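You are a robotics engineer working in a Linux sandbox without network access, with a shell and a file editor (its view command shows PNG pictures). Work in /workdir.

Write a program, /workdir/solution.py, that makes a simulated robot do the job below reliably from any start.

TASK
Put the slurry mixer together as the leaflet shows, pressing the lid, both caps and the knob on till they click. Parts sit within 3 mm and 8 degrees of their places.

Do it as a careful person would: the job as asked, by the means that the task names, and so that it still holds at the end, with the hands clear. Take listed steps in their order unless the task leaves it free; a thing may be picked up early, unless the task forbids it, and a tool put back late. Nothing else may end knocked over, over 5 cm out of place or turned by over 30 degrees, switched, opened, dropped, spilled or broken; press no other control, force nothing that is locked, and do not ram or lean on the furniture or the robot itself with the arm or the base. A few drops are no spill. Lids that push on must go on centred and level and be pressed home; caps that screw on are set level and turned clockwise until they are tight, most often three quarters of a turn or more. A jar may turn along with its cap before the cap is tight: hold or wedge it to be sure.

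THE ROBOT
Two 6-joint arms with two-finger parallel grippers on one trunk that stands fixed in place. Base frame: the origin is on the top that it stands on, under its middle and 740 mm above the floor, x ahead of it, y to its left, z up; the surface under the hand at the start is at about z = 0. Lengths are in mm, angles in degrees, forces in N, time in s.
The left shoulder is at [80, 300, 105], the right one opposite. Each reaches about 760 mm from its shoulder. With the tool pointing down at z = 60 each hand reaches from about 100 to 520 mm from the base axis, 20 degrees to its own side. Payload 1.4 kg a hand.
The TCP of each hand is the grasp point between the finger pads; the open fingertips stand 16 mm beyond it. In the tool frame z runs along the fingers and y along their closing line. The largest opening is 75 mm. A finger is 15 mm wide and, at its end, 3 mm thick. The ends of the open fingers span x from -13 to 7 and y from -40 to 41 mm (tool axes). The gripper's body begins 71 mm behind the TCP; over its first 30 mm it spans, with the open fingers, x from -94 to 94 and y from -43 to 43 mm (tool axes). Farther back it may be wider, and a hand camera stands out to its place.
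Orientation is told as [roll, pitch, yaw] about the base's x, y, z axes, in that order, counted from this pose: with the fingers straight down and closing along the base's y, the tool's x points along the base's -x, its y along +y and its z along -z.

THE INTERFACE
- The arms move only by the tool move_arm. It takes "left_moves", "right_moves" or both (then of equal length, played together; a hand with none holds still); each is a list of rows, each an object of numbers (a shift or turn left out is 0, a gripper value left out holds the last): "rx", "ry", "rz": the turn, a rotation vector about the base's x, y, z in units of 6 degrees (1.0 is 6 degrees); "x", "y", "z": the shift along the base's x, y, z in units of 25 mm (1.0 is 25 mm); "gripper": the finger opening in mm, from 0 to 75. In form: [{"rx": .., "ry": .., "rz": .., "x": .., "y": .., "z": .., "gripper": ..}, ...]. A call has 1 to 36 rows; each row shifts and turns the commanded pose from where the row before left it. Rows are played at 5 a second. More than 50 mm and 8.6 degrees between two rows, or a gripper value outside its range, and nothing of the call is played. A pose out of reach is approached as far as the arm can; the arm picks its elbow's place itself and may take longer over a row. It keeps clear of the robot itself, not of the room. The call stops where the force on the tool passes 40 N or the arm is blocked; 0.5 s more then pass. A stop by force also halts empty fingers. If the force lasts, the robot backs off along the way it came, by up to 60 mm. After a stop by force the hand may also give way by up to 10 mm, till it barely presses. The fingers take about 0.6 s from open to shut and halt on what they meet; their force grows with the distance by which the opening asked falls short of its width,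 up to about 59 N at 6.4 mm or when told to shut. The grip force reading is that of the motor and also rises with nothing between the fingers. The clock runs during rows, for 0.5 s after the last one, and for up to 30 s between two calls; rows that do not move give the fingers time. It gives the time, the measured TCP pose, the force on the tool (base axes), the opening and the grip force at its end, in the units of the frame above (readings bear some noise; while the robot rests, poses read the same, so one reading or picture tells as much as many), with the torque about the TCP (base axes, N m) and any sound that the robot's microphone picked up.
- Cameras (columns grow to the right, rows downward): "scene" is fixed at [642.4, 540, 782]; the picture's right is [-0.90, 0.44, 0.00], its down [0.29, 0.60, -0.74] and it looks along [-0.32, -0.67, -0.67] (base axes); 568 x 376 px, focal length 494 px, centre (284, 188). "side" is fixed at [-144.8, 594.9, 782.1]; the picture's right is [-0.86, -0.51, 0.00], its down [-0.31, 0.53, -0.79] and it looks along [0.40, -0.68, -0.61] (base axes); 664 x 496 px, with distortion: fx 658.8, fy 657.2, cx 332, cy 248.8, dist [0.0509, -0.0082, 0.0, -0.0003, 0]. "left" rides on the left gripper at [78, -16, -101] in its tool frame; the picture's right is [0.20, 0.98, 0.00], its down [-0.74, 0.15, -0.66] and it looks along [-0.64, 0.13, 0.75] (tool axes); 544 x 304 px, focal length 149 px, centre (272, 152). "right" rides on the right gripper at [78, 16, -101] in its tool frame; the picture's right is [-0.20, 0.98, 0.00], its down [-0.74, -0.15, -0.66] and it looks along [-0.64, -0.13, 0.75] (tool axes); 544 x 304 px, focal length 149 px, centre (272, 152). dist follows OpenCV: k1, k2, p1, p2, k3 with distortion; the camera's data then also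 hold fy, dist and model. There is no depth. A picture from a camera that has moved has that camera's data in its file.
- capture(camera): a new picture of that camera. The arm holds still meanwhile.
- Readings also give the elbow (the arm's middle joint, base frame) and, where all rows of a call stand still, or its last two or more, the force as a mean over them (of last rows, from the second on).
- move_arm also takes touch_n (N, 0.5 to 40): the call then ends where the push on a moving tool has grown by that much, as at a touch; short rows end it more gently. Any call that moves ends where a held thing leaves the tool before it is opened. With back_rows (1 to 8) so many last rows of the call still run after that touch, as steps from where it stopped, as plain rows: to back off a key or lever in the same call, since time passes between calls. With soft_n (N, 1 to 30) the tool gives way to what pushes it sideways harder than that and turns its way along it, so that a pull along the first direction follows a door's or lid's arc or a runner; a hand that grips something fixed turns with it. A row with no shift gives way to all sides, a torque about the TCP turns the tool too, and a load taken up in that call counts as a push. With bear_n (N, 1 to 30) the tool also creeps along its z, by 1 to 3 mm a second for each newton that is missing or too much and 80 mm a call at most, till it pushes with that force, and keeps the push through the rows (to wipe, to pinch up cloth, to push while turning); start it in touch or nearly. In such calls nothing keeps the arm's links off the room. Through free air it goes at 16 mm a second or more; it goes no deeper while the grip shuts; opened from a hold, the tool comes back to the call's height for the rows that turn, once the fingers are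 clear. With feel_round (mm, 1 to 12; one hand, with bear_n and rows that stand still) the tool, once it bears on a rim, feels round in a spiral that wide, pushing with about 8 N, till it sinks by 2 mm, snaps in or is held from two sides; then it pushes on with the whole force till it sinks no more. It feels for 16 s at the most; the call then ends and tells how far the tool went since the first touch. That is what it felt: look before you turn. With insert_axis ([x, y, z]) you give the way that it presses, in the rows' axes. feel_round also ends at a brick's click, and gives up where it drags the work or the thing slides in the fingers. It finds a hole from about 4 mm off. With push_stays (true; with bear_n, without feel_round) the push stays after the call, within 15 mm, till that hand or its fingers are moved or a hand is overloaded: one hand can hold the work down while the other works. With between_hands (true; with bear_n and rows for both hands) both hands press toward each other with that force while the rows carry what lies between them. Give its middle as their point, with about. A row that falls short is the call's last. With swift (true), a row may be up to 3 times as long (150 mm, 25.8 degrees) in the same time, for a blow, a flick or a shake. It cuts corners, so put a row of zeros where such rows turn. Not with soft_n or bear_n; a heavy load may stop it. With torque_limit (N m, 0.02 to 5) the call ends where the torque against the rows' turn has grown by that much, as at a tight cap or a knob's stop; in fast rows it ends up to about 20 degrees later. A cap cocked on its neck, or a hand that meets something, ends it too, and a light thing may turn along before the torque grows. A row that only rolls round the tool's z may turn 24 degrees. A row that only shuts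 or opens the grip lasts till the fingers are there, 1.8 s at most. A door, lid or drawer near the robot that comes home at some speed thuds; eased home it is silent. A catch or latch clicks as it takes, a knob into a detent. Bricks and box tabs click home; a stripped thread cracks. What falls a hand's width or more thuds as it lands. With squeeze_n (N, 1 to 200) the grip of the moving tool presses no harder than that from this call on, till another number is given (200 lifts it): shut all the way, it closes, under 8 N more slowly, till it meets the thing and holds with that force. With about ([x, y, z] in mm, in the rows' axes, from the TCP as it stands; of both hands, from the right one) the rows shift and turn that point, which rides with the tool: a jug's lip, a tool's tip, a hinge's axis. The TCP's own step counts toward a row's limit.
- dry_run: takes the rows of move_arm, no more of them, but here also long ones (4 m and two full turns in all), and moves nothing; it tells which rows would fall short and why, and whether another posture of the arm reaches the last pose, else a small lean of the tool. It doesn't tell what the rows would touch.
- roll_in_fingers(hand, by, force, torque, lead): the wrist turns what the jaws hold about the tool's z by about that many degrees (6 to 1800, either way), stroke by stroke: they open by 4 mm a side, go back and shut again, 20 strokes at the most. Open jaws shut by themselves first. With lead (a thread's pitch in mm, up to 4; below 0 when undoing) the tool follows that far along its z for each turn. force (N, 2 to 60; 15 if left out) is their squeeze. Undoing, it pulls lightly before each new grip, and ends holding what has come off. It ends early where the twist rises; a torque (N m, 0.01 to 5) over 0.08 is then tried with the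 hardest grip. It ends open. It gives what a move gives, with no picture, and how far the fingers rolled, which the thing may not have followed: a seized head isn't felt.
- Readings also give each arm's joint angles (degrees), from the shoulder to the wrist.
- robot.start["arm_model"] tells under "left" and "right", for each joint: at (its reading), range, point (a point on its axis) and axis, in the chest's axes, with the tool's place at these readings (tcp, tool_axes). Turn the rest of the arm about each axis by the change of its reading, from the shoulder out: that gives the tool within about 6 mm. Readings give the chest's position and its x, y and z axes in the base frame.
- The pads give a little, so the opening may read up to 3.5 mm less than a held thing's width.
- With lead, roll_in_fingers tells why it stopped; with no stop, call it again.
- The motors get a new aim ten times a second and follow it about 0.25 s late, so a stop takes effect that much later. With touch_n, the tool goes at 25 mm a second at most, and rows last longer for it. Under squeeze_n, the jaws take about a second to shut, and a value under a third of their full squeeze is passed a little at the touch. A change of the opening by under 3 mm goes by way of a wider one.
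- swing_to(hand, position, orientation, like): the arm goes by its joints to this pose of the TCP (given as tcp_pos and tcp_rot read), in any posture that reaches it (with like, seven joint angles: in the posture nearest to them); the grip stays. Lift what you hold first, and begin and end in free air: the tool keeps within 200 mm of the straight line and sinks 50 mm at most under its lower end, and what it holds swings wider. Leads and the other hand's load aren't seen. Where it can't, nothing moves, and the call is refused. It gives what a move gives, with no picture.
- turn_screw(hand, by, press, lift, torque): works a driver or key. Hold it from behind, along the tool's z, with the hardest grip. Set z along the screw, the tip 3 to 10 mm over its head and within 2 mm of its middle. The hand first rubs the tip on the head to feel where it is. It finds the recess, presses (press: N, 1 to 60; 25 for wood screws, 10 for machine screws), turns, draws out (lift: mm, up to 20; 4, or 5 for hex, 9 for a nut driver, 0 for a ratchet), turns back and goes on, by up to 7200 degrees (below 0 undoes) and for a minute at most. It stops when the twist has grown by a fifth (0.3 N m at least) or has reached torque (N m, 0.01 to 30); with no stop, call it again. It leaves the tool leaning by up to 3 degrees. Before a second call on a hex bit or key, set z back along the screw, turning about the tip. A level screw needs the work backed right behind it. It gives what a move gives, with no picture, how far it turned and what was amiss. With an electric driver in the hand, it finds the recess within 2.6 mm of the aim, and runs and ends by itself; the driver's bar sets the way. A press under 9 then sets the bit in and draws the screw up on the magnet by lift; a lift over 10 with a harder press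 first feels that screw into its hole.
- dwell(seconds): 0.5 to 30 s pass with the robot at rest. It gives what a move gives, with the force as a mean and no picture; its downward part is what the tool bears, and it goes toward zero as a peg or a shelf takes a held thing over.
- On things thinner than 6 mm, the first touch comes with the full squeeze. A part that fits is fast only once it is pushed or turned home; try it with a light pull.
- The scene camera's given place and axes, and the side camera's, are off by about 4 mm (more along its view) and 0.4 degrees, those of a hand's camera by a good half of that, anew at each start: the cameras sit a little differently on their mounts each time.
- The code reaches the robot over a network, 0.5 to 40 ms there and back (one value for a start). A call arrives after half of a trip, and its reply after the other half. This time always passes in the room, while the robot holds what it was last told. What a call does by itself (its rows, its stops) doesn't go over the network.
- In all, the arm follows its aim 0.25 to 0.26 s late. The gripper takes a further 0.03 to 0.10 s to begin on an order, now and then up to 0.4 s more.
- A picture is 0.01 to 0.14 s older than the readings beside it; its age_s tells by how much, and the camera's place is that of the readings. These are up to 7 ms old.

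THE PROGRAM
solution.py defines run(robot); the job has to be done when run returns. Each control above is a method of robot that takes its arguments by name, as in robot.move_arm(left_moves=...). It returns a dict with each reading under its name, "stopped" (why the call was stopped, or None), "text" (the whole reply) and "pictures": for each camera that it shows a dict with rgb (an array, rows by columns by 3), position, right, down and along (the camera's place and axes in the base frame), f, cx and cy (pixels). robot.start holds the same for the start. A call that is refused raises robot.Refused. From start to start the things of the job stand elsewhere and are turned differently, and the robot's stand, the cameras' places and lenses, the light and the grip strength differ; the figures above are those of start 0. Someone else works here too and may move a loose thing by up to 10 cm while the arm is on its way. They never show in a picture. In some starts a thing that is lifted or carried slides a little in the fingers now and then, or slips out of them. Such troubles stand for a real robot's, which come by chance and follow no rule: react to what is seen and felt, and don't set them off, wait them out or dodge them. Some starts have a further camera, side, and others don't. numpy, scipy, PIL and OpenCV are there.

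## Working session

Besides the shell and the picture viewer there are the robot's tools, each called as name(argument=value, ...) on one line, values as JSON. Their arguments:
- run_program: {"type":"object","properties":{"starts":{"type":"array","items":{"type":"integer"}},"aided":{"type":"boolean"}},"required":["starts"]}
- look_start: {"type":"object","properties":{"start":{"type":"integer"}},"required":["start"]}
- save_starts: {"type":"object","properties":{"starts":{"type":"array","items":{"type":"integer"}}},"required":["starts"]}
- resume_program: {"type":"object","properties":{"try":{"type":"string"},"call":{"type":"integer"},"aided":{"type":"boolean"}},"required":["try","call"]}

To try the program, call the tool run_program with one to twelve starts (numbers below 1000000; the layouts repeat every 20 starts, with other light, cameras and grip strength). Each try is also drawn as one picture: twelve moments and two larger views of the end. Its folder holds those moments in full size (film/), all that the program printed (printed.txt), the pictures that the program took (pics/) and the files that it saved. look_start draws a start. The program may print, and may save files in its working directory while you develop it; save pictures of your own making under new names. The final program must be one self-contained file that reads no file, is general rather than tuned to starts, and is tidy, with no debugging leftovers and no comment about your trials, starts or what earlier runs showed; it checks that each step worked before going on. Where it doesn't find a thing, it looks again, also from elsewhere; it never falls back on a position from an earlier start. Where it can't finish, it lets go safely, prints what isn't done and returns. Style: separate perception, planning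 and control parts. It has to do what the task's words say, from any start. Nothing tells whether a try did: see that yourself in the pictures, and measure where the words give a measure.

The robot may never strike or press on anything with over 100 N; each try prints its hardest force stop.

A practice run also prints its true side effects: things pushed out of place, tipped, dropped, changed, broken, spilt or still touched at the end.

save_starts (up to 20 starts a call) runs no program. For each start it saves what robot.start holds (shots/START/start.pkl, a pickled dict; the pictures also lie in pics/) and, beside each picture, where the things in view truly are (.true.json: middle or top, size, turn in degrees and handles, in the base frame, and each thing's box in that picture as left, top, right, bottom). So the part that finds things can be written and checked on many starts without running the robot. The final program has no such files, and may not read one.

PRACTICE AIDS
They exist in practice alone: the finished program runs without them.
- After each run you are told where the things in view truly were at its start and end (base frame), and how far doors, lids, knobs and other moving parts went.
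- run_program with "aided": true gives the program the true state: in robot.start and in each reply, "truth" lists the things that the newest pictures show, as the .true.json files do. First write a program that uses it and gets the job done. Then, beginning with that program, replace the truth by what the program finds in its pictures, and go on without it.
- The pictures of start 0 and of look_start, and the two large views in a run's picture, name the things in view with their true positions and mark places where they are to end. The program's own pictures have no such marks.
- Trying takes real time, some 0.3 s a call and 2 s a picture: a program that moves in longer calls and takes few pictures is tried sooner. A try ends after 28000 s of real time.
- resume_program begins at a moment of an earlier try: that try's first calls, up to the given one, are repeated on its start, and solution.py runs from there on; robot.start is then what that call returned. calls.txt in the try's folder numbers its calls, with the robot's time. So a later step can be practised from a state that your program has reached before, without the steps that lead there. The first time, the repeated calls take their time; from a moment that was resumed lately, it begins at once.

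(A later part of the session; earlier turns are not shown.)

```bash
cd /workdir && cat m/c_build.py m/d_view.py
```

```text
# ======================================================================
# Models: the robot
# ======================================================================

JOINTS = [0, 1, 3, 4, 5, 6]                             # the readings list a seventh joint that these arms lack
MAST = Shape().bulk(50, 0, 85).bulk(16, 0, 2000)        # the camera post on the base's origin
# Cuts through a finger in the tool's frame: z, least x, greatest x, thickness.
FINGER = np.array([(15, -4, 5, 2.5), (-8, -24, 7, 7), (-36, -46, 7, 18), (-50, -63, 7, 23),
                   (-63, -76, 7, 23)], float)
PAD = np.array([-2.0, 0.0, 10.0])       # where the fingertips hold a part


def hand_shape(opening):
    """What a hand hides from a camera."""
    hand = Shape()
    for side, cuts in itertools.product((1, -1), (FINGER[:2], FINGER[1:])):
        hand.solid([(x, side * (opening / 2 + y), z)
                    for z, back, front, thick in cuts for x in (back, front) for y in (0, thick)])
    hand.solid(list(itertools.product((-94, 6), (-43, 43), (-92, -63))))
    return hand.prism(30 * heading(np.arange(0, 360, 30)) - (44, 0, 0), -140, -92)


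def hand_balls(opening, lens):
    """Balls (x, y, z, radius) in the tool's frame that fill a hand and its camera."""
    balls = []
    for z in (14, 10, 5, -1, -8, -17, -27, -39, -50, -60):
        back, front, thick = (np.interp(-z, -FINGER[:, 0], FINGER[:, k]) for k in (1, 2, 3))
        r = max(thick / 2, 2)
        for side in (1, -1):
            balls += [(x, side * (opening / 2 + r), z, r + 0.3) for x in np.linspace(back + r, front - r, 5)]
            balls += [(x, side * (opening / 2 + thick - 2), z, 4) for x in (back + 2, front - 2) if thick > 7]
    balls += [(x, y, -77, 17) for x in (-80, -56, -32, -8) for y in (-30, 0, 30)]
    balls += [(x, y, z, 4) for x in np.linspace(-92, 4, 5) for y in (-41, 41) for z in (-66, -90)]
    balls += [(-44, 0, z, 32) for z in (-110, -140, -175)]
    camera = lens + (7, 0, -8)
    balls += [(*(camera + share * ((-44, 0, -128) - camera)), 8) for share in (0.2, 0.35, 0.5, 0.65)]
    return np.array(balls + [(*camera, 18)], float)


class Kinematics:
    """An arm as its motors see it. Joint angles and poses may come in stacks."""

    SQUARE = np.array([0, 0, 90, 90, 90, 0.0])      # upper arm upright, forearm level, fingers down
    STRETCHED = 24.0                                # the elbow is not opened beyond this
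    STIFFNESS = np.repeat([80000, 10000], 3)        # N mm per radian

    def __init__(self, start, side):
        model, chest = start["arm_model"][side], np.round(start["chest position"])
        self.limits = np.array(model["range"], float)[JOINTS]
        self.limits[2, 0] = self.STRETCHED
        self.zero = np.array(model["at"])[JOINTS]
        self.points = np.array(model["point"])[JOINTS] + chest
        self.axes = unit(np.array(model["axis"])[JOINTS])
        square = self.links(self.SQUARE)
        self.zero = self.SQUARE
        self.tool = pose(apply(square[5], model["tcp"] + chest), FINGERS_DOWN)
        self.axes = np.array([link[:3, :3] @ axis for link, axis in zip(square, self.axes)]).round()
        self.points = np.array([apply(link, point) for link, point in zip(square, self.points)]).round()
        self.points[4:] = (*self.points[3, :2], self.points[4, 2])
        self.foot = self.points[0] * (1, 1, 0)

    def links(self, q):
        """How each of the six links has moved from the reference posture."""
        turns = rot((np.asarray(q, float) - self.zero)[..., None] * self.axes)
        links = pose(self.points - np.einsum("...jab,jb->...ja", turns, self.points), turns)
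        for j in range(1, 6):
            links[..., j, :, :] = links[..., j - 1, :, :] @ links[..., j, :, :]
        return links

    def forward(self, q):
        return self.links(q)[..., 5, :, :] @ self.tool

    def backward(self, tool):
        """Joint angles with the elbow up; beyond the limits where the pose is out of reach."""
        shoulder, elbow, fore, wrist = self.points[1:5] - self.foot
        at = apply(tool, apply(inverse(self.tool), self.points[4])) - self.foot
        swing = bearing(at)
        m = rot(np.multiply.outer(-swing, UP)) @ tool[..., :3, :3] @ FINGERS_DOWN
        pitch = np.arctan2(m[..., 0, 2], m[..., 2, 2])
        lean, roll = -np.arcsin(m[..., 1, 2].clip(-1, 1)), np.arctan2(m[..., 1, 0], m[..., 1, 1])
        out = norm(at[..., :2], axis=-1) - shoulder[0] + norm(fore - wrist) * np.sin(pitch)
        up = at[..., 2] - shoulder[2] + norm(fore - wrist) * np.cos(pitch)
        a, b, c = norm(elbow - shoulder), norm(fore - elbow), np.hypot(out, up)
        lift = np.arctan2(out, up) - np.arccos(np.clip((a * a + c * c - b * b) / (2 * a * c), -1, 1))
        bend = np.arccos(np.clip((c * c - a * a - b * b) / (2 * a * b), -1, 1)) - np.arccos((fore - elbow)[2] / b)
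        turns = np.stack([np.radians(swing), lift, bend, pitch - lift - bend, lean, roll], -1)
        return self.zero + np.degrees(turns) * self.axes.sum(1)

    def room(self, q):
        """Degrees to the nearest joint limit."""
        return np.minimum(q - self.limits[:, 0], self.limits[:, 1] - q).min(-1)

    def within(self, q, room):
        """The nearest posture that leaves this room to all joint limits."""
        return np.clip(q, self.limits[:, 0] + room, self.limits[:, 1] - room)

    def loads(self, q):
        """The links' weight on shoulder, elbow and wrist, in units of about that on a level forearm."""
        pitch = np.radians(np.cumsum((q - self.SQUARE)[..., 1:4], -1))
        hand = -0.4 * np.sin(pitch[..., 2])
        fore = hand + np.cos(pitch[..., 1] - 0.24)
        return np.stack([fore + 1.6 * np.sin(pitch[..., 0]), fore, hand], -1)

    def leads(self, q, point, force):
        """How far each joint's command has to lead it for the hand to bear on a point with a force."""
        links = self.links(q)
        axes, pivots = (np.einsum("...jab,jb->...ja", links[..., :3, :3], v) for v in (self.axes, self.points))
        levers = np.cross(axes, point[..., None, :] - pivots - links[..., :3, 3])
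        return np.degrees(levers @ force / self.STIFFNESS)


class Unknown:
    """Numbers to be estimated, each expected within its sigma of zero."""

    def __init__(self, sigma):
        self.sigma = np.maximum(np.array(sigma, float), 1e-3)
        self.value = np.zeros(len(self.sigma))


class ArmModel:
    """Where an arm truly is, given its readings and what pictures have told of their errors."""

    def __init__(self, start, side):
        self.side = side
        self.kinematics = Kinematics(start, side)
        self.base_error = Unknown([7, 7, 7, 1.3, 1.3, 1.3])
        self.joint_error = Unknown([1.5] * 6)
        self.sag = Unknown([0.5] * 3)
        self.mount_error = Unknown([2, 2, 2, 0.3, 0.3, 0.3])
        self.errors = [self.base_error, self.joint_error, self.sag, self.mount_error]
        self.drift = Unknown([3, 3, 3, 0.6, 0.6, 0.6])      # what the model misses where the hand now is
        self.posture = None
        self.read(start)
        self.mount = inverse(self.kinematics.forward(self.q)) @ camera_pose(start["pictures"][side])

    @property
    def q(self):
        return self.posture.q

    @property
    def opening(self):
        return self.posture.opening

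    def read(self, reply):
        turn = Rotation.from_euler("xyz", reply[self.side + "_tcp_rot"], degrees=True).as_matrix()
        q = self.kinematics.backward(pose(reply[self.side + "_tcp_pos"], turn @ FINGERS_DOWN))
        self.posture = Posture(self, q, reply[self.side + "_gripper_width"])

    def read_picture(self, picture):
        q = self.kinematics.backward(camera_pose(picture) @ inverse(self.mount))
        self.posture = Posture(self, q, self.opening)

    def frame(self):
        return self.posture.frame()

    def unknowns(self):
        return self.posture.unknowns()

    def _base(self):
        foot = pose(self.kinematics.foot)
        return foot @ twist(self.base_error.value) @ inverse(foot)

    def _slip(self, q):
        """True minus read joint angles: a fixed part, and the give under the links' weight."""
        slip = np.zeros(np.shape(q)) + self.joint_error.value
        slip[..., 1:4] += self.kinematics.loads(q) * (1, 1, 3) * self.sag.value
        return slip

    def links(self, q):
        return self._base() @ self.kinematics.links(q + self._slip(q))

    def pose_at(self, q):
        return self.links(q)[..., 5, :, :] @ self.kinematics.tool @ twist(self.drift.value)

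    def joints_for(self, tool):
        q = self.kinematics.backward(inverse(self._base()) @ tool @ inverse(twist(self.drift.value)))
        return q - self._slip(q - self._slip(q))


class Posture:
    """A hand at one moment. The joints have some play that the readings do not show."""

    def __init__(self, arm, q, opening):
        self.arm, self.q, self.opening = arm, q, opening
        self.play = Unknown([0.15, 0.04, 0.05, 0.1, 0.15, 0.1])

    def frame(self):
        return self.arm.pose_at(self.q + self.play.value)

    def unknowns(self):
        return self.arm.errors + [self.arm.drift, self.play]


def camera_pose(picture):
    axes = np.array([picture[k] for k in ("right", "down", "along")], float).T
    return pose(picture["position"], Rotation.from_matrix(axes).as_matrix())


# ======================================================================
# Perception: pictures, and fitting shapes to their edges
# ======================================================================

WORK_AREA = np.array([(30.0, -520.0), (570.0, 230.0)])      # corners of the table part that is searched,
STRAY_AREA = np.array([(-40.0, -560.0), (590.0, 230.0)])    # and of the wider one for things that went astray


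class Thing:
    """A part and its pose: origin, then a small unknown shift, then the way it lies there."""

    def __init__(self, kind):
        self.kind, self.shape = kind, kind.shape
        self.fallen = False     # whether it may have tumbled and has not been seen upright since
        self.put(np.eye(4), np.zeros(6))

    def put(self, origin, sigma, parent=None, lie=np.eye(4)):
        turn_shows = bool(self.kind.period) or abs(lie[2, 2]) < 0.99
        self.origin, self.parent, self.lie = origin, parent, lie
        self.shift = Unknown(np.multiply(sigma, [1, 1, 1, 1, 1, turn_shows]))
        return self

    def place(self):
        """What it takes to put the thing back where it now is."""
        return self.origin @ twist(self.shift.value), self.shift.sigma, self.parent, self.lie

    def loosen(self, sigma=None):
        """Take the present estimate as the expected pose, from which it may have moved by sigma."""
        sigma = self.shift.sigma if sigma is None else sigma
        return self.put(self.origin @ twist(self.shift.value), sigma, self.parent, self.lie)

    def local(self, shift=None):
        return self.origin @ twist(self.shift.value if shift is None else shift) @ self.lie

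    def frame(self, shift=None):
        return self.parent.frame() @ self.local(shift) if self.parent else self.local(shift)

    def unknowns(self):
        return [self.shift] + (self.parent.unknowns() if self.parent else [])

    def rests_on(self, other):
        return other.shift in self.unknowns()

    def extent(self):
        return apply(self.frame(), self.shape.samples[:, :3])

    @property
    def position(self):
        return self.frame()[:3, 3]


def on_table(shift, turn):
    return [shift, shift, 0, 0, 0, turn]


def sample(image, uv):
    """Bilinear samples of an image at an array of pixel places; zero outside it."""
    if not uv.size:
        return np.zeros(uv.shape[:-1] + image.shape[2:], np.float32)
    flat = np.ascontiguousarray(uv, np.float32).reshape(-1, uv.shape[-2], 2)
    return cv2.remap(image, flat, None, cv2.INTER_LINEAR).reshape(uv.shape[:-1] + image.shape[2:])


def slopes(rgb):
    smooth = cv2.GaussianBlur(rgb, (0, 0), 0.5)
    return cv2.Scharr(smooth, cv2.CV_32F, 1, 0) / 32, cv2.Scharr(smooth, cv2.CV_32F, 0, 1) / 32


def grain_of(slope_x, slope_y, faint):
    """Edge directions as double-angle vectors: of length one on clear edges, zero on plain ground."""
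    mean = np.full((1, 3), 1 / 3)
    xx, yy, xy = (cv2.transform(p, mean) for p in (slope_x ** 2, slope_y ** 2, slope_x * slope_y))
    return np.dstack([xx - yy, 2 * xy]) / (xx + yy + faint ** 2)[..., None]


def doubled(normals):
    x, y = normals[..., 0], normals[..., 1]
    return np.stack([x * x - y * y, 2 * x * y], -1)


class View:
    """One picture of a hand's camera."""

    def __init__(self, arm, picture, other_arm):
        self.arm, self.posture = arm, arm.posture
        self.hands = [(hand_shape(a.opening), a.posture) for a in (arm, other_arm)]
        self.rgb = np.asarray(picture["rgb"]).astype(np.float32)
        self.size = np.array(self.rgb.shape[1::-1])
        self.focal = picture["f"]
        self.centre = np.array([picture["cx"], picture["cy"]]) - 0.5
        self.slope_x, self.slope_y = slopes(self.rgb)
        self.grain = grain_of(self.slope_x, self.slope_y, 5.0)
        self.open = self._beside_hand()
        self.hsv = cv2.cvtColor(self.rgb / self._table_colour(), cv2.COLOR_RGB2HSV)

    def _beside_hand(self):
        mask = np.ones(self.rgb.shape[:2], np.float32)
        for *_, corners in self.hands[0][0].solids:
            uv = self.project(apply(self.posture.frame(), corners)).clip(-9999, 9999)
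            cv2.fillConvexPoly(mask, cv2.convexHull(uv.astype(np.int32)), 0.0)
        return cv2.erode(mask, np.ones((7, 7)), borderValue=0)

    def _table_colour(self):
        spots = np.stack(np.meshgrid(*np.linspace(*WORK_AREA, 60)[8:-8].T, 0), -1).reshape(-1, 3)
        uv = self.project(spots)
        colours = sample(self.rgb, uv[sample(self.open, uv) > 0.99])
        if len(colours) < 50:
            colours = self.rgb[self.open > 0][::50]
        greyest = np.argsort(np.ptp(colours, axis=1) / (colours.max(1) + 1))[:len(colours) * 3 // 4]
        return np.median(colours[greyest], 0).clip(1)

    def frame(self):
        return self.posture.frame() @ self.arm.mount @ twist(self.arm.mount_error.value)

    def unknowns(self):
        return self.posture.unknowns()

    def pixels(self, points):
        """Pixel places of points that are given in the camera's frame."""
        return points[..., :2] / np.maximum(points[..., 2:], 0.01) * self.focal + self.centre

    def project(self, points):
        return self.pixels(apply(inverse(self.frame()), points))

    def on_level(self, uv, z):
        """Where the rays of pixels meet a level plane, and how far off that is along the view."""
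        camera = self.frame()
        rays = np.c_[(uv - self.centre) / self.focal, np.ones(len(uv))] @ camera[:3, :3].T
        depth = (z - camera[2, 3]) / np.minimum(rays[:, 2], -1e-6)
        return camera[:3, 3] + rays * depth[:, None], depth

    def painted(self, paint):
        low, high = zip(*paint)
        return cv2.inRange(self.hsv, np.array(low, float), np.array(high, float)).astype(np.float32) / 255

    def shows(self, points, things=()):
        """Which points are in the picture and not behind a hand or one of these things."""
        camera = self.frame()
        uv = self.pixels(apply(inverse(camera), points))
        shown = np.all((uv > 3) & (uv < self.size - 4), -1)
        for shape, link, margin in [(t.shape, t, -0.35) for t in things] + [(*h, 1.0) for h in self.hands]:
            if shown.any():
                into = inverse(link.frame())
                shown[shown] = ~shape.hides(apply(into, points[shown]), apply(into, camera[:3, 3]), margin)
        return shown

    def outline(self, thing, others=()):
        """A thing's visible edge points, in its own frame, and their normals in the picture."""
        frame = thing.frame()
        seen = inverse(self.frame()) @ frame
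        eye = inverse(seen)[:3, 3]
        points, along, keep = thing.shape.edges_from(eye)
        keep &= abs(np.sum(along * unit(points - eye), 1)) < 0.99
        near = [t for t in others if t is not thing and norm((t.position - frame[:3, 3])[:2]) < 130]
        keep[keep] = self.shows(apply(frame, points[keep]), [thing] + near)
        points, along = points[keep], along[keep]
        step = self.pixels(apply(seen, points + 0.1 * along)) - self.pixels(apply(seen, points))
        return points, unit(step[:, ::-1] * [1, -1])

    def nearest_edges(self, uv, normals, reach):
        """For each point, the likeliest edge along its normal, and how clear that edge is."""
        steps = np.arange(-reach - 0.5, reach + 0.51, 0.5)
        across = normals[:, None]
        at = uv[:, None] + steps[:, None] * across
        slope = sample(self.slope_x, at) * across[..., :1] + sample(self.slope_y, at) * across[..., 1:]
        profile = cv2.GaussianBlur(np.sqrt(np.mean(slope ** 2, -1)), (3, 1), 0.8)
        before, middle, after = profile[:, :-2], profile[:, 1:-1], profile[:, 2:]
        peaks = (middle > before) & (middle >= after)
        merit = peaks * np.sqrt(middle) * np.exp(-0.5 * (steps[1:-1] / (0.7 * reach)) ** 2)
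        best = (np.arange(len(uv)), merit.argmax(1))
        bend = np.minimum(before[best] + after[best] - 2 * middle[best], -1e-6)
        offset = steps[1:-1][best[1]] + 0.25 * np.clip((before[best] - after[best]) / bend, -1, 1)
        strength = middle[best] * peaks[best]
        return uv + offset[:, None] * normals, strength ** 2 / (strength ** 2 + 5.0 ** 2)

    def detail(self, points):
        """Pixels per millimetre at these points."""
        return self.focal / apply(inverse(self.frame()), points)[..., 2].clip(100)


# Points of a thing, and the pixels at which they were seen. Only the distance along the normal counts.
Sighting = namedtuple("Sighting", "view thing points pixels normals weights")


def sensitivity(link, free):
    """How a thing or a camera moves (shift and turn about the base's origin) per sigma of each unknown."""
    back, own, columns = inverse(link.frame()), link.unknowns(), []
    for unknown in free:
        for k, sigma in enumerate(unknown.sigma):
            moved = np.eye(4)
            if unknown in own:
                unknown.value[k] += 1e-3 * sigma
                moved = link.frame() @ back
                unknown.value[k] -= 1e-3 * sigma
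            columns.append([*moved[:3, 3], moved[2, 1], moved[0, 2], moved[1, 0]])
    return np.array(columns).T / 1e-3


def solve(sightings, free, tolerance):
    """Robust least squares: set the free unknowns so that the sightings agree."""
    links = {link for s in sightings for link in (s.view, s.thing)}
    moves = {link: sensitivity(link, free) for link in links}
    for _ in range(4):
        frames = {link: link.frame() for link in links}
        pull = -np.concatenate([u.value / u.sigma for u in free])
        stiffness = np.eye(len(pull))
        for s in sightings:
            points = apply(frames[s.thing], s.points)
            seen = apply(inverse(frames[s.view]), points)
            miss = np.sum((s.pixels - s.view.pixels(seen)) * s.normals, 1)
            rows = np.c_[s.normals, -np.sum(s.normals * seen[:, :2], 1) / seen[:, 2]]
            rows = rows * s.view.focal / seen[:, 2:] @ frames[s.view][:3, :3].T
            rows = np.c_[rows, np.cross(points, rows)]
            weighted = rows.T * s.weights / (1 + (miss / tolerance) ** 2) ** 2
            relative = moves[s.thing] - moves[s.view]
            stiffness += relative.T @ (weighted @ rows) @ relative
            pull += relative.T @ (weighted @ miss)
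        step = np.linalg.solve(stiffness, pull)
        for unknown, part in zip(free, np.split(step, np.cumsum([len(u.sigma) for u in free]))):
            unknown.value += part * unknown.sigma


def adjust(views, things, free, others=(), reaches=(2.5, 2.0, 1.5)):
    """Draw the outlines of things onto the edges in the pictures."""
    for reach in reaches:
        sightings = []
        for view, thing in itertools.product(views, things):
            points, normals = view.outline(thing, {*things, *others})
            if len(points) >= 5:
                placed = apply(thing.frame(), points)
                pixels, clear = view.nearest_edges(view.project(placed), normals, reach)
                weights = 4 * clear * view.detail(placed).clip(max=1) ** 2
                sightings.append(Sighting(view, thing, points, pixels, normals, weights))
        solve(sightings, free, reach / 2.5)


def edge_match(views, thing, outlines, shifts):
    """How well a thing's outlines lie on edges, for a stack of shifts: from 0 (chance) to 1."""
    frames, total, count = thing.frame(shifts), 0.0, 3.0
    for view, (points, normals) in zip(views, outlines):
        if len(points):
            weights = view.detail(apply(frames[0], points)) ** 2
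            grain = sample(view.grain, view.pixels(apply(inverse(view.frame()) @ frames, points)))
            total = total + grain.reshape(len(frames), -1) @ (doubled(normals) * weights[:, None]).ravel()
            count += weights.sum()
    return np.zeros(len(frames)) + total / count


def paint_match(views, thing, shifts, others=()):
    """The share of a thing's core that shows its paint, for a stack of shifts."""
    cores, total, count = apply(thing.frame(shifts), thing.kind.core), 0.03, 0.05
    for view in views:
        weights = view.shows(cores[0], [t for t in others if t is not thing]) * view.detail(cores[0]) ** 2
        if weights.any():
            total = total + sample(view.painted(thing.kind.paint), view.project(cores)) @ weights
            count += weights.sum()
    return np.zeros(len(cores)) + total / count


def presence(views, thing, others):
    """How well a thing's outlines lie on edges where it is now thought to be."""
    return edge_match(views, thing, [view.outline(thing, others) for view in views], thing.shift.value[None])[0]


def likeness(views, thing, others=(), shifts=None):
    """How much the pictures look as if the thing were there."""
    stack = thing.shift.value[None] if shifts is None else shifts
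    edges = edge_match(views, thing, [view.outline(thing, others) for view in views], stack)
    scores = edges * (0.25 + 0.75 * np.minimum(paint_match(views, thing, stack, others) / 0.7, 1))
    return scores[0] if shifts is None else scores


def close_in(unknown, rate, count):
    """Try values all over an unknown's range, closing in on that which is rated best."""
    random = np.random.default_rng(0)
    best = np.array([unknown.value, np.zeros(6)])
    for spread in (1.0, 0.5, 0.25, 0.1):
        tries = best[random.integers(len(best), size=count)]
        tries = np.r_[best, tries + random.normal(size=(count, 6)) * unknown.sigma * spread]
        scores = rate(tries) - 0.004 * np.sum((tries / unknown.sigma) ** 2, 1)
        best = tries[np.argsort(-scores)[:8]]
        unknown.value = best[0].copy()


def search(views, thing, others=(), count=400):
    close_in(thing.shift, lambda shifts: likeness(views, thing, others, shifts), count)


def realign(views, things, unknown, others):
    """Search for the value of an unknown that moves many outlines at once."""
    outlines = [(view, thing, *view.outline(thing, others)) for view in views for thing in things]

    def pixels():
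        return np.concatenate([view.project(apply(thing.frame(), points)) for view, thing, points, _ in outlines])

    before, uv, moves = unknown.value, pixels(), []
    for nudge in 0.01 * np.eye(6):
        unknown.value = before + nudge
        moves.append((pixels() - uv) / 0.01)
    weights = np.concatenate([v.detail(apply(t.frame(), points)) ** 2 for v, t, points, _ in outlines])
    grains = doubled(np.concatenate([normals for *_, normals in outlines])) * weights[:, None] / (weights.sum() + 3)
    seen_in = np.repeat([views.index(view) for view, *_ in outlines], [len(points) for _, _, points, _ in outlines])

    def rate(values):
        at = uv + np.tensordot(values - before, moves, 1)
        return sum(np.tensordot(sample(view.grain, at[:, seen_in == k]), grains[seen_in == k], 2)
                   for k, view in enumerate(views))

    unknown.value = before
    close_in(unknown, rate, 300)


def fit(views, thing, others=(), count=400):
    """Find a thing near where it is expected, and tell how well it then matches."""
    search(views, thing, others, count)
    adjust(views, [thing], [thing.shift], others, (2.0, 1.5))
    return likeness(views, thing, others)
```

```bash
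cd /workdir && cat m/g_plan.py m/h_control.py
```

```text
# ======================================================================
# Planning: free space and paths
# ======================================================================

CLUTTER = 50.0          # how high other things beside the parts may be
HARDEST_PRESS = 26.0    # N, on a part in the fingers


def gap_to_bar(points, start, end):
    bar = (end - start)[..., None, :]
    points = points - start[..., None, :]
    share = (np.sum(points * bar, -1) / np.sum(bar * bar, -1)).clip(0, 1)
    return norm(points - share[..., None] * bar, axis=-1)


def arm_balls(arm, q, tool_balls):
    """Centres and radii of balls that fill the hand (these first) and the arm, for a stack of postures."""
    links = arm.links(q)
    _, shoulder, elbow, fore, wrist, _ = arm.kinematics.points
    centres = np.concatenate([apply(arm.pose_at(q), tool_balls[:, :3]),
                              apply(links[:, 3], [wrist + (58, 0, 0)]),
                              apply(links[:, 2], np.linspace(fore, elbow + (50, 0, 60), 5)),
                              apply(links[:, 1], np.linspace(elbow, shoulder, 6))], 1)
    return centres, np.r_[tool_balls[:, 3], [42.0] * 12]


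class Space:
    """The room that an arm has, with the things and the other arm where they now are."""

    def __init__(self, scene, arm, openings=(), ignore=(), other_at=None):
        self.arm, self.fence, self.yard = arm, scene.fence, scene.yard()
        other = scene.other(arm)
        self.hand = np.unique(np.concatenate([hand_balls(opening, arm.mount[:3, 3])
                                              for opening in openings or [arm.opening]]), axis=0)
        self.berth = 20.0 if other_at is None else 40.0
        things = [t for t in scene.things if t not in ignore]
        self.obstacles = [(t.shape, inverse(t.frame())) for t in things if t.parent is not arm]
        loads = [np.pad(apply(t.local(), t.shape.samples[::3, :3]), ((0, 0), (0, 1)))
                 for t in things if t.parent is arm]
        self.balls = np.concatenate([self.hand, *loads])
        other_at = other.q[None] if other_at is None else other_at
        centres, radii = arm_balls(other, other_at, hand_balls(other.opening, other.mount[:3, 3]))
        self.other = centres.reshape(-1, 3), np.tile(radii, len(other_at))

    def _from_own_arm(self, centres):
        """A lenient measure, since the robot's dry run has the last word on this."""
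        hand, foot = centres[:, :len(self.hand)], self.arm.kinematics.foot
        gaps = np.minimum(gap_to_bar(hand, centres[:, -1], centres[:, -6]) - 42,
                          gap_to_bar(hand, foot, foot + 110 * UP) - 48)
        return (gaps - self.hand[:, 3] + 8 * (self.hand[:, 0] > 20)).min(1) / 2

    def _from_robot(self, centres, radii):
        gaps = (MAST.distance(centres) - radii).min(1) - 4
        for k in np.flatnonzero(cdist(centres[:, 0], self.other[0]).min(1) < 330):
            apart = cdist(centres[k], self.other[0]) - radii[:, None] - self.other[1]
            gaps[k] = min(gaps[k], apart.min() - self.berth)
        return gaps

    def _from_things(self, centres, radii):
        z = centres[..., 2]
        outside = (centres[..., :2] @ self.yard[:, :2].T + self.yard[:, 2]).max(-1)
        gaps = [(centres - (self.fence, 0, 0)) @ LEAFLET_LEAN[:, 2], np.where(radii > 5, z, 2 * z + 25),
                np.maximum(z - CLUTTER, 65 - outside)]
        gaps += [shape.distance(apply(into, centres)) for shape, into in self.obstacles]
        return (np.min(gaps, 0) - radii).min(1)

    def pressing_room(self, q):
        """How far from the arm itself the hand's command stays when it leads these postures to press down."""
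        commands = q + self.arm.kinematics.leads(q, self.arm.pose_at(q)[:, :3, 3], -HARDEST_PRESS * UP)
        return self._from_own_arm(arm_balls(self.arm, commands, self.balls)[0])

    def clearance(self, q):
        """Distance to the nearest thing, for a stack of postures; -99 where the arm cannot go at all."""
        result = np.full(len(q), -99.0)
        able = self.arm.kinematics.room(q) > 2.5
        if able.any():
            centres, radii = arm_balls(self.arm, q[able], self.balls)
            gaps = np.minimum(self._from_things(centres[:, :-6], radii[:-6]), self._from_own_arm(centres))
            result[able] = np.where(self._from_robot(centres, radii) > 0, gaps, -99)
        return result

    def slack(self, path, margin):
        """By how much a path keeps more than the margin, which shrinks toward ends that are near things."""
        gaps = self.clearance(path)
        tips = self.arm.pose_at(path)[:, :3, 3]
        needs = [max(gaps[end], 0) - 2 + 0.15 * norm(tips - tips[end], axis=1) for end in (0, -1)]
        leaving = np.minimum.accumulate(gaps < 0) & (norm(tips - tips[0], axis=1) < 25)
        return np.min(gaps - np.minimum(np.min(needs, 0), margin), where=~leaving, initial=99)

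    def paths(self, goal):
        """Free paths from where the arm is, the shortest first."""
        if self.clearance(goal[None])[0] < -2:
            return
        random, start = np.random.default_rng(0), self.arm.q
        lift = np.array([0, -0.25, -1, 0, 0, 0])
        routes = [[start, goal]]
        for a, b in itertools.product((0, 8, 16, 28, 42, 60), repeat=2):
            routes.append([start, start + a * lift, goal + b * lift, goal])
        for _ in range(120):
            vias = [end + random.uniform(0, 60) * lift + random.normal(size=6) * (8, 10, 6, 12, 12, 25)
                    for end in (start, goal)]
            routes.append([start, *self.arm.kinematics.within(vias, 4), goal])
        routes.sort(key=lambda route: norm(np.diff(route, axis=0), axis=1).sum())
        for margin, route in itertools.product((28, 14), routes):
            legs = [np.linspace(a, b, int(norm((b - a) * (1, 1, 1, 0.7, 0.6, 0.4)) / 2) + 2)
                    for a, b in zip(route, route[1:])]
            path = np.concatenate(legs)
            if self.slack(np.r_[path[::5], path[-1:]], margin) > 0 and self.slack(path, margin) > 0:
                yield path


# ======================================================================
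# Planning: seats, grasps and viewpoints
# ======================================================================

SPREAD = 16.0                           # how much wider than a part the fingers open to take it
HOVER = 50.0                            # how far above a grasp the hand comes in
LOWEST_GRIP = 95.0                      # how low the fingertips go into the jug beside the shaft
AT_EASE = 25.0                          # the rating of a hand pose with room all round
YAWS = np.arange(0, 360, 7.5)

# hold: the hand's pose in the part's frame. place: the part's pose where it is taken, its seat if final.
Move = namedtuple("Move", "score hold place final")


def seat_of(scene, step):
    """Where a part is to end, turned as the leaflet shows it."""
    host, yaw = scene.the(step.host).frame(), yaw_of(scene.the(JUG).frame())
    if step.host is SHAFT:
        yaw += wrap(yaw_of(host) - yaw, 90)
    return upright(apply(host, step.seat), yaw)


def heights_of(scene, step):
    """How far above its seat a part is let go, and how far above it it has to come in."""
    seat, gate = seat_of(scene, step)[2, 3], step.gates[0]
    lowest = max(LOWEST_GRIP - step.kind.waist.low - 2.5 - seat, 0)
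    highest = max(scene.the(gate.host).position[2] + gate.touch, JUG.height - SHAFT_FOOT) + 28 - seat
    return lowest, highest


def aim_at(scene, part, gate, height):
    """The hand's pose that has the held part on a gate's axis at this height."""
    host = scene.the(gate.host).frame()
    if part.kind is LID:
        host = pose(apply(host, height * UP) - height * UP, scene.the(JUG).frame()[:3, :3])
    turn = yaw_of(inverse(host) @ part.frame())
    if part.kind.period:
        turn -= wrap(turn, 360 if part.kind is LID else 90)
    return host @ upright((*gate.at, height), turn) @ inverse(part.local())


def offset_from(scene, part, gate):
    """Where the held part's leading end is, from the gate's mouth."""
    end = SHAFT_FOOT * (part.kind is SHAFT)
    seen = inverse(scene.the(gate.host).frame()) @ part.frame()
    return apply(seen, end * UP) - (*gate.at, gate.touch + end)


def crank_amiss(scene, regard=0.15):
    """The turn that brings the crank in line with the jug's handle; with a regard of one, the beaters instead."""
    crank = yaw_of(scene.the(CRANK).frame())
    lag = np.mean([wrap(yaw_of(thing.frame()) - crank, 90) for thing in scene.things if thing.kind is BEATER])
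    return wrap(yaw_of(scene.the(JUG).frame()) - crank) - regard * np.clip(lag, -10, 10)


def works_of(scene):
    """Points that have to be in view to tell how the beaters and the crank are turned."""
    rings = {BEATER: ring(34, 10), CRANK: ring(11, 22) + (*CRANK_PIN, 0)}
    return np.concatenate([apply(thing.frame(), rings[thing.kind]) for thing in scene.things if thing.kind in rings])


def hover(arm, frames, lift):
    """Hand poses lifted straight up, but curving outward where the arm's own shoulder is in the way."""
    out = (frames[..., :3, 3] - arm.kinematics.foot) * (1, 1, 0)
    cramped = np.clip((150 - norm(out, axis=-1, keepdims=True)) / 60, 0, 1)
    lift = np.asarray(lift, float)[..., None]
    return shifted(frames, lift * UP + unit(out) * cramped * lift ** 2 / HOVER)


def grasps_of(kind, lens):
    """Hand poses in a part's frame, and how good each is in itself."""
    yaws, tilts = (a.ravel() for a in np.meshgrid(YAWS, np.arange(-35, 56, 5)))
    frames = hand_pose((*kind.waist.at, 0), yaws, tilts) @ pose(-PAD)
    tips = apply(frames, [(FINGER[0, 1], 0, 16), (FINGER[0, 2], 0, 16)])[..., 2].min(1)
    spare = 2.5 + (kind is CRANK) * np.maximum(-tilts / 12, 0)      # fingers that lean back may catch the crank's arm
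    frames = raised(frames, kind.waist.low + spare - tips)
    keep = {SHAFT: yaws % 90 == 0, BEATER: abs(yaws % 90 - 45) <= 15}.get(kind, True)
    for spread in (6, SPREAD):
        balls = hand_balls(kind.waist.width + spread, lens)
        keep = keep & ((kind.shape.distance(apply(frames, balls[:, :3])) - balls[:, 3]).min(1) > 0)
    return frames[keep], -0.15 * abs(tilts[keep] - 25)


def ease(space, frames, lifts, least=1.0, presses=False):
    """How comfortably the hand can stand at each of these poses and at some heights above them."""
    stack, arm, scores = frames.reshape(-1, 4, 4), space.arm, []
    _, distinct, index = np.unique(stack.round(2) + 0.0, axis=0, return_index=True, return_inverse=True)
    for lift in lifts:
        q = arm.joints_for(hover(arm, stack[distinct], lift))
        gap, room = space.clearance(q), np.minimum(arm.kinematics.room(q), (q[:, 2] - Kinematics.STRETCHED) / 2)
        if presses:
            gap = np.minimum(gap, space.pressing_room(q))
        strain = abs(q[:, 4:] - (90, 0)) @ (0.06, 0.02)
        strain += (12 - gap).clip(0) ** 2 / 4 + 15 * (1 - np.sqrt(room.clip(0, 14) / 14))
        scores.append(np.where((gap > least) & (room > least + 1.5), AT_EASE - strain, -np.inf))
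    return np.min(scores, 0)[index].reshape(frames.shape[:-2])


def free_spots(scene, part):
    """Handy places on the table where the part can be put down, the best first."""
    spots = np.array([(a + b) / 2 for a, b in itertools.combinations_with_replacement(scene.homes, 2)])
    gaps = np.min([t.shape.distance(apply(inverse(t.frame()), spots + 15 * UP))
                   for t in scene.things if t is not part], 0)
    gaps = gaps - norm(part.shape.samples[:, :2] - part.kind.waist.at, axis=1).max()
    merit = gaps.clip(max=35) - 0.15 * abs(norm(spots - scene.right.kinematics.foot, axis=1) - 280)
    return [spots[k] for k in np.argsort(-merit) if gaps[k] > 8]


def hemmed_in(scene, part):
    """Whether the hand has much less room to take a part once the shaft stands in the jug."""
    space = Space(scene, scene.right, [part.kind.waist.width + SPREAD], [part])
    frames = part.frame() @ grasps_of(part.kind, scene.right.mount[:3, 3])[0]
    now = ease(space, frames, (0, HOVER / 2, HOVER)).max()
    space.obstacles.append((SHAFT.shape, inverse(seat_of(scene, STEPS[0]))))
    return ease(space, frames, (0, HOVER / 2, HOVER)).max() < now - 3


def moves_for(scene, part, step, detour=16):
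    """Ways to hold a part and take it on, the best first.

    It goes to its seat where one hold suits both places. Otherwise it is first put down
    on a free spot, turned the right way, to be taken anew from there; that costs `detour`.
    """
    arm, seat = scene.right, seat_of(scene, step)
    openings = [part.kind.waist.width + spread for spread in (-2, SPREAD)]
    space = Space(scene, arm, openings, [part])
    astride = step.gates[0].host is SHAFT and part.kind.waist.at == AXIS     # the shaft passes between the fingers
    at_seat = Space(scene, arm, openings, [part, scene.the(SHAFT)]) if astride else space
    lowest, highest = heights_of(scene, step)
    seats = seat @ turned(YAWS[YAWS % (part.kind.period or 7.5) == 0])
    grasps, merit = grasps_of(part.kind, arm.mount[:3, 3])
    seating = ease(at_seat, seats @ grasps[:, None], (lowest + 8, highest), presses=step.clicks)
    onward = merit + seating.max(1)
    if part.parent is arm:
        holds, taking = inverse(part.local())[None], np.zeros(1)
        seating = ease(at_seat, seats @ holds[:, None], (lowest + 8, highest - 20), -1, step.clicks)
    else:
        holds, taking = grasps, merit + ease(space, part.frame() @ grasps, (0, HOVER / 2, HOVER))
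    options = [(seats, seating, True)]
    for spot in free_spots(scene, part)[:2] if part.kind is not SHAFT else ():
        places = upright(spot, YAWS) @ inverse(pose((*part.kind.waist.at, 0)))
        taking_again = ease(space, places @ grasps[:, None], (0, HOVER))
        putting = taking_again if holds is grasps else ease(space, places @ holds[:, None], (0, HOVER))
        options.append((places, putting + (taking_again + onward[:, None]).max(0) - 2 * AT_EASE - detour, False))
    moves = []
    for places, scores, final in options:
        moves += [Move(score, hold, places[k], final)
                  for score, hold, k in zip(taking + scores.max(1), holds, scores.argmax(1)) if score > -99]
    return sorted(moves, key=lambda move: -move.score)


def turns_for(scene, part, random):
    """Ways to take a tumbled part and put it down more upright, or else where that is easier to do."""
    def hands(at, yaws):
        return hand_pose(at, yaws[:, None], np.array([-30, -12, 5, 25, 45])) @ pose(-PAD)

    arm, frame, waist = scene.right, part.frame(), part.kind.waist
    space = Space(scene, arm, [waist.width + spread for spread in (-2, SPREAD)], [part])
    middle = np.maximum(apply(frame, max((waist.low + waist.high) / 2, 10) * UP), (-np.inf, -np.inf, 11.5))
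    takes = hands(middle, YAWS if lean_of(frame) > 150 else bearing(frame[:3, 2]) + np.arange(0, 360, 90))
    sites = np.concatenate([hands(arm.kinematics.foot + reach * heading(way) + middle * UP, way + YAWS[:21:2] - 75)
                            for reach in range(200, 350, 20) for way in range(-30, 100, 10)])
    cramped = -(arm.joints_for(sites)[..., 1] + 20).clip(max=0)
    comfort = ease(space, sites, (0, HOVER)) - cramped + random.normal(size=cramped.shape)
    moves = []
    for take, taking in zip(takes, ease(space, takes, (0, HOVER / 2, HOVER))):
        for before, after in ((0, -1), (-1, 0), (1, 1), (2, 2), (3, 3)):
            hold = inverse(frame) @ take[before]
            ahead, _, up = (hands(UP, np.zeros(1))[0, after] @ inverse(hold))[:3, 2]
            next_take = after if up > 0.7 else 0 if ahead > 0 else -1
            best = np.argmax(comfort[:, after] + comfort[:, next_take].clip(-10))
            place, by_its_ends = part.shape.grounded(sites[best, after] @ inverse(hold)), abs(hold[2, 1])
            score = taking[before] + comfort[best, after] + lean_of(frame) - lean_of(place) - 20 * by_its_ends
            moves.append(Move(score, hold, place, False))
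    return [move for move in moves if move.score > -20]


def viewpoints(space, points, across, screens, random):
    """Postures from which the hand's camera sees these points well, the best first.

    The view is wanted across the given bearing, and past the screens: shapes with their poses.
    """
    arm, count = space.arm, 18000
    toward, dip, far = random.uniform((0, 15, 150), (360, 45, 340), (count, 3)).T
    eyes = points.mean(0) + far[:, None] * (np.outer(heading(dip)[:, 1], UP) - heading(toward) * heading(dip)[:, :1])
    frames = hand_pose(eyes, toward + random.uniform(-65, 65, count), random.uniform(-5, 45, count))
    frames = frames @ pose(-arm.mount[:3, 3])
    seen = apply(inverse(frames @ arm.mount), points)
    right, down = np.moveaxis(seen[..., :2] / seen[..., 2:].clip(1), -1, 0)
    shown = np.all((abs(right) < 1.45) & (abs(down) < 0.85) & (down < 0.9 * abs(right) - 0.4), 1)
    q = arm.joints_for(frames)
    cost = far / 170 + 0.002 * abs(q - arm.q).max(1) + 0.01 * abs(abs(wrap(toward - across, 180)) - 75)
    picks = np.flatnonzero(shown & (arm.kinematics.room(q) > 6) & (frames[:, 2, 3] > 85))
    batches = np.array_split(picks[np.argsort(cost[picks])], 12)
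    free = (k for batch in batches for k in batch[space.clearance(q[batch]) > 25])
    picks = np.fromiter(itertools.islice(free, 40), int)
    for k, (shape, frame) in itertools.product(picks, screens):
        into = inverse(frame)
        cost[k] += shape.hides(apply(into, points + 12 * unit(eyes[k] - points)), apply(into, eyes[k]), 4).mean()
    return q[picks[np.argsort(cost[picks])]]


# ======================================================================
# Control: moving an arm whose joints stick
# ======================================================================

SQUEEZE = 40        # N


class Arm:
    """Drives one arm along paths of joint angles.

    A joint only moves once its command leads it by a band of about a degree. The driver
    keeps track of the command, learns the bands and leads each joint by its own.
    """

    ROWS = 36
    ROW_KEYS = ("x", "y", "z", "rx", "ry", "rz")
    ROW_UNITS = np.array([25, 25, 25, 6, 6, 6.0])
    MIDDLE = np.array([0, -0.15, -0.1, 0, 0, 0])    # the lead at which a joint is pushed neither way
    SHAKE = np.array([1.1, 1, -1, 1, 1, 1])     # shoulder against elbow, so that the hand hardly moves

    def __init__(self, robot, model):
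        self.robot, self.model, self.side = robot, model, model.side
        self.kinematics = model.kinematics
        self.aim = self.kinematics.forward(model.q)
        self.band = np.array([0.5, 1.2, 1.1, 1.15, 1.15, 0.85])
        self.middle = self.MIDDLE
        self.reply = robot.start
        self.clicks = self.pops = 0     # heard as parts snap home, and as they spring loose

    @property
    def command(self):
        return self.kinematics.backward(self.aim)

    def _bands(self, q):
        bands = np.zeros(np.shape(q)) + self.band
        bands[..., 1] *= 0.48 + 0.39 * abs(self.kinematics.loads(q)[..., 0])
        return bands

    def _poses(self, commands):
        return self.kinematics.forward(self.kinematics.within(commands, 0.7))

    def _rows(self, commands):
        """Rows that lead through these commands, rounded as the robot does, and the aim after each."""
        aim, rows, aims = self.aim, [], []
        for goal in self._poses(commands):
            pieces = int(max(norm(difference(aim, goal).reshape(2, 3), axis=1) / (45, 8))) + 1
            for left in range(pieces, 0, -1):
                step = difference(aim, goal) / left
                step = np.r_[step[:3].round(1), step[3:].round(2)]
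                aim = pose(aim[:3, 3] + step[:3], rot(step[3:]) @ aim[:3, :3])
                rows.append(dict(zip(self.ROW_KEYS, (step / self.ROW_UNITS).tolist())))
                aims.append(aim)
        return rows, aims

    def play(self, commands, opening=None, **options):
        rows, aims = self._rows(commands)
        if opening is not None:
            rows[0]["gripper"] = float(opening)
        for first in range(0, len(rows), self.ROWS):
            part = rows[first:first + self.ROWS]
            try:
                self.reply = self.robot.move_arm(**{self.side + "_moves": part}, **options)
            except self.robot.Refused as refusal:
                raise Setback(str(refusal)) from refusal
            self.model.read(self.reply)
            self.aim = aims[first + len(part) - 1]
            heard = " ".join(re.findall("heard:.*", self.reply["text"]))
            self.clicks += heard.count("snap") + heard.count("click")
            self.pops += heard.count("pop")
            if self.reply["stopped"] or "out of reach" in self.reply["text"]:
                self._relax()
                raise Lost(self.reply["stopped"]) if self.reply["stopped"] else Setback("the arm fell short")

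    def _relax(self):
        """Bring the command back to where the hand is, however far off it may be."""
        at, turn, joints = (self.reply[f"{self.side}_{name}"] for name in ("tcp_pos", "tcp_rot", "joint angles"))
        self.aim, self.middle = self.kinematics.forward(self.model.q), self.MIDDLE
        with suppress(self.robot.Refused):
            self.model.read(self.robot.swing_to(hand=self.side, position=at, orientation=turn, like=joints))

    def _learn(self, short):
        """Allow for a lasting miss. Beyond a small bias of the joints, it shows that the aim has slipped."""
        wanted = self.middle + short
        self.middle = wanted.clip(-0.5, 0.5)
        self.aim = self.kinematics.forward(self.command - wanted + self.middle)

    def allows(self, path, stops=()):
        """Whether the robot itself would let the arm take this path, and then settle at these postures."""
        picks = path[np.linspace(0, len(path) - 1, min(len(path), 26)).round().astype(int)]
        commands = list(picks[1:] + np.sign(np.diff(picks, axis=0)) * self._bands(picks[1:]))
        commands += [q + swing * self.SHAKE * self._bands(q) for q in stops for swing in (-1.6, 1.6)]
        poses = np.r_[[self.aim], self._poses(commands + self.middle)]
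        rows = [dict(zip(self.ROW_KEYS, step))
                for step in (difference(poses[:-1], poses[1:]) / self.ROW_UNITS).tolist()]
        try:
            return "fall short" not in self.robot.dry_run(**{self.side + "_moves": rows})["text"]
        except self.robot.Refused:
            return False

    def glide(self, path, pace=22.0, opening=None, free=True):
        """Follow a path from where the arm is, by pace mm a row at most, gently at both ends."""
        path = np.array([self.model.q, *path])
        steps = difference(*(self.kinematics.forward(part) for part in (path[:-1], path[1:])))
        lengths = np.max([norm(steps[:, :3], axis=1), 4 * norm(steps[:, 3:], axis=1),
                          2 * abs(np.diff(path, axis=0)).max(1)], 0)
        way = np.r_[0, np.cumsum(lengths + 1e-9)]
        count = int(way[-1] / pace) + 5
        speeds = np.min([np.arange(1, count + 1) / 3, np.arange(count, 0, -1) / 5, np.ones(count)], 0)
        marks = np.r_[0, np.cumsum(speeds)] / speeds.sum() * way[-1]
        goals = np.array([np.interp(marks, way, joint) for joint in path.T]).T
        leads = np.clip(np.diff(goals, axis=0) / speeds[:, None] * speeds.sum() / 0.25, -1, 1)
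        commands = list(goals[1:] + self.middle + leads * self._bands(goals[1:]))
        self.play(commands + commands[-1:] * 3 + [path[-1] + self.middle], opening)
        short = free * (path[-1] - self.model.q)
        if free and norm(difference(self.model.pose_at(path[-1]), self.model.frame())[:3]) > 25:
            self._relax()
            raise Lost(f"the {self.side} hand was held up")
        if np.any(abs(short) > 0.5 + self.band):
            _note('RESYNC', self.side, short, self.model.q.round())
            self._relax()
            self.glide(path[-1:], 4, free=False)
        else:
            short = short.clip(-0.8, 0.8) * (abs(path[-1] - path[0]) > 1.5) * (abs(leads[-1]) == 1)
            self._learn(0.2 * short)
            self.band += 0.12 * short * leads[-1]

    def slide(self, frames, pace=6.0, opening=None, free=True):
        """Move the hand in straight lines through these poses."""
        frames = [self.model.frame(), *np.reshape(frames, (-1, 4, 4))]
        poses = np.concatenate([between(a, b, np.linspace(0, 1, 9)[1:]) for a, b in zip(frames, frames[1:])])
        path = self.model.joints_for(poses)
        if self.kinematics.room(path).min() < -3 or self.kinematics.room(path[-1]) < 0:
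            raise Setback("the way is out of the arm's reach")
        self.glide(self.kinematics.within(path, 0.7), pace, opening, free)

    def settle(self, frame, within, leeway=2):
        """Come to rest exactly at a pose close by, by shaking the joints about it less and less."""
        def miss():
            return norm(difference(frame, self.model.frame())[:3] * (1, 1, 0.6))

        q = self.model.joints_for(frame)
        swings = np.linspace(1.6, 0.45, 32) * (-1) ** (np.arange(32) // 2)
        for _ in range(3):
            if within < miss() < 9:
                self.play(q + self.middle + np.outer([0, *swings, 0], self.SHAKE * self._bands(q)))
                self._learn(0.5 * np.clip(q - self.model.q, -1, 1))
                _note('  settle', difference(frame, self.model.frame()))
        return miss() < within + leeway

    def push(self, q, point, force):
        """Bear on what the hand meets at posture q, with a force at this point."""
        goal = q + self.middle + self.kinematics.leads(q, point, force)
        self.play([*np.linspace(self.command, goal, 7)[1:], *[goal] * 3])

    def jab(self, q, point, force):
        """The same for a moment only, after which the hand draws back a little."""
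        goal = q + self.middle + self.kinematics.leads(q, point, force)
        back = self.model.joints_for(shifted(self.model.pose_at(q), -1.5 * unit(force)))
        rest, lead = back + self.middle, np.clip((back - q) / 0.1, -1, 1) * self._bands(q)
        self.play([*np.linspace(self.command, goal, 4)[1:], goal, goal, *[rest + lead] * 3, rest])

    def grip(self, opening, force=SQUEEZE):
        self.play([self.command] * 4, opening, squeeze_n=force)
        return self.model.opening
```

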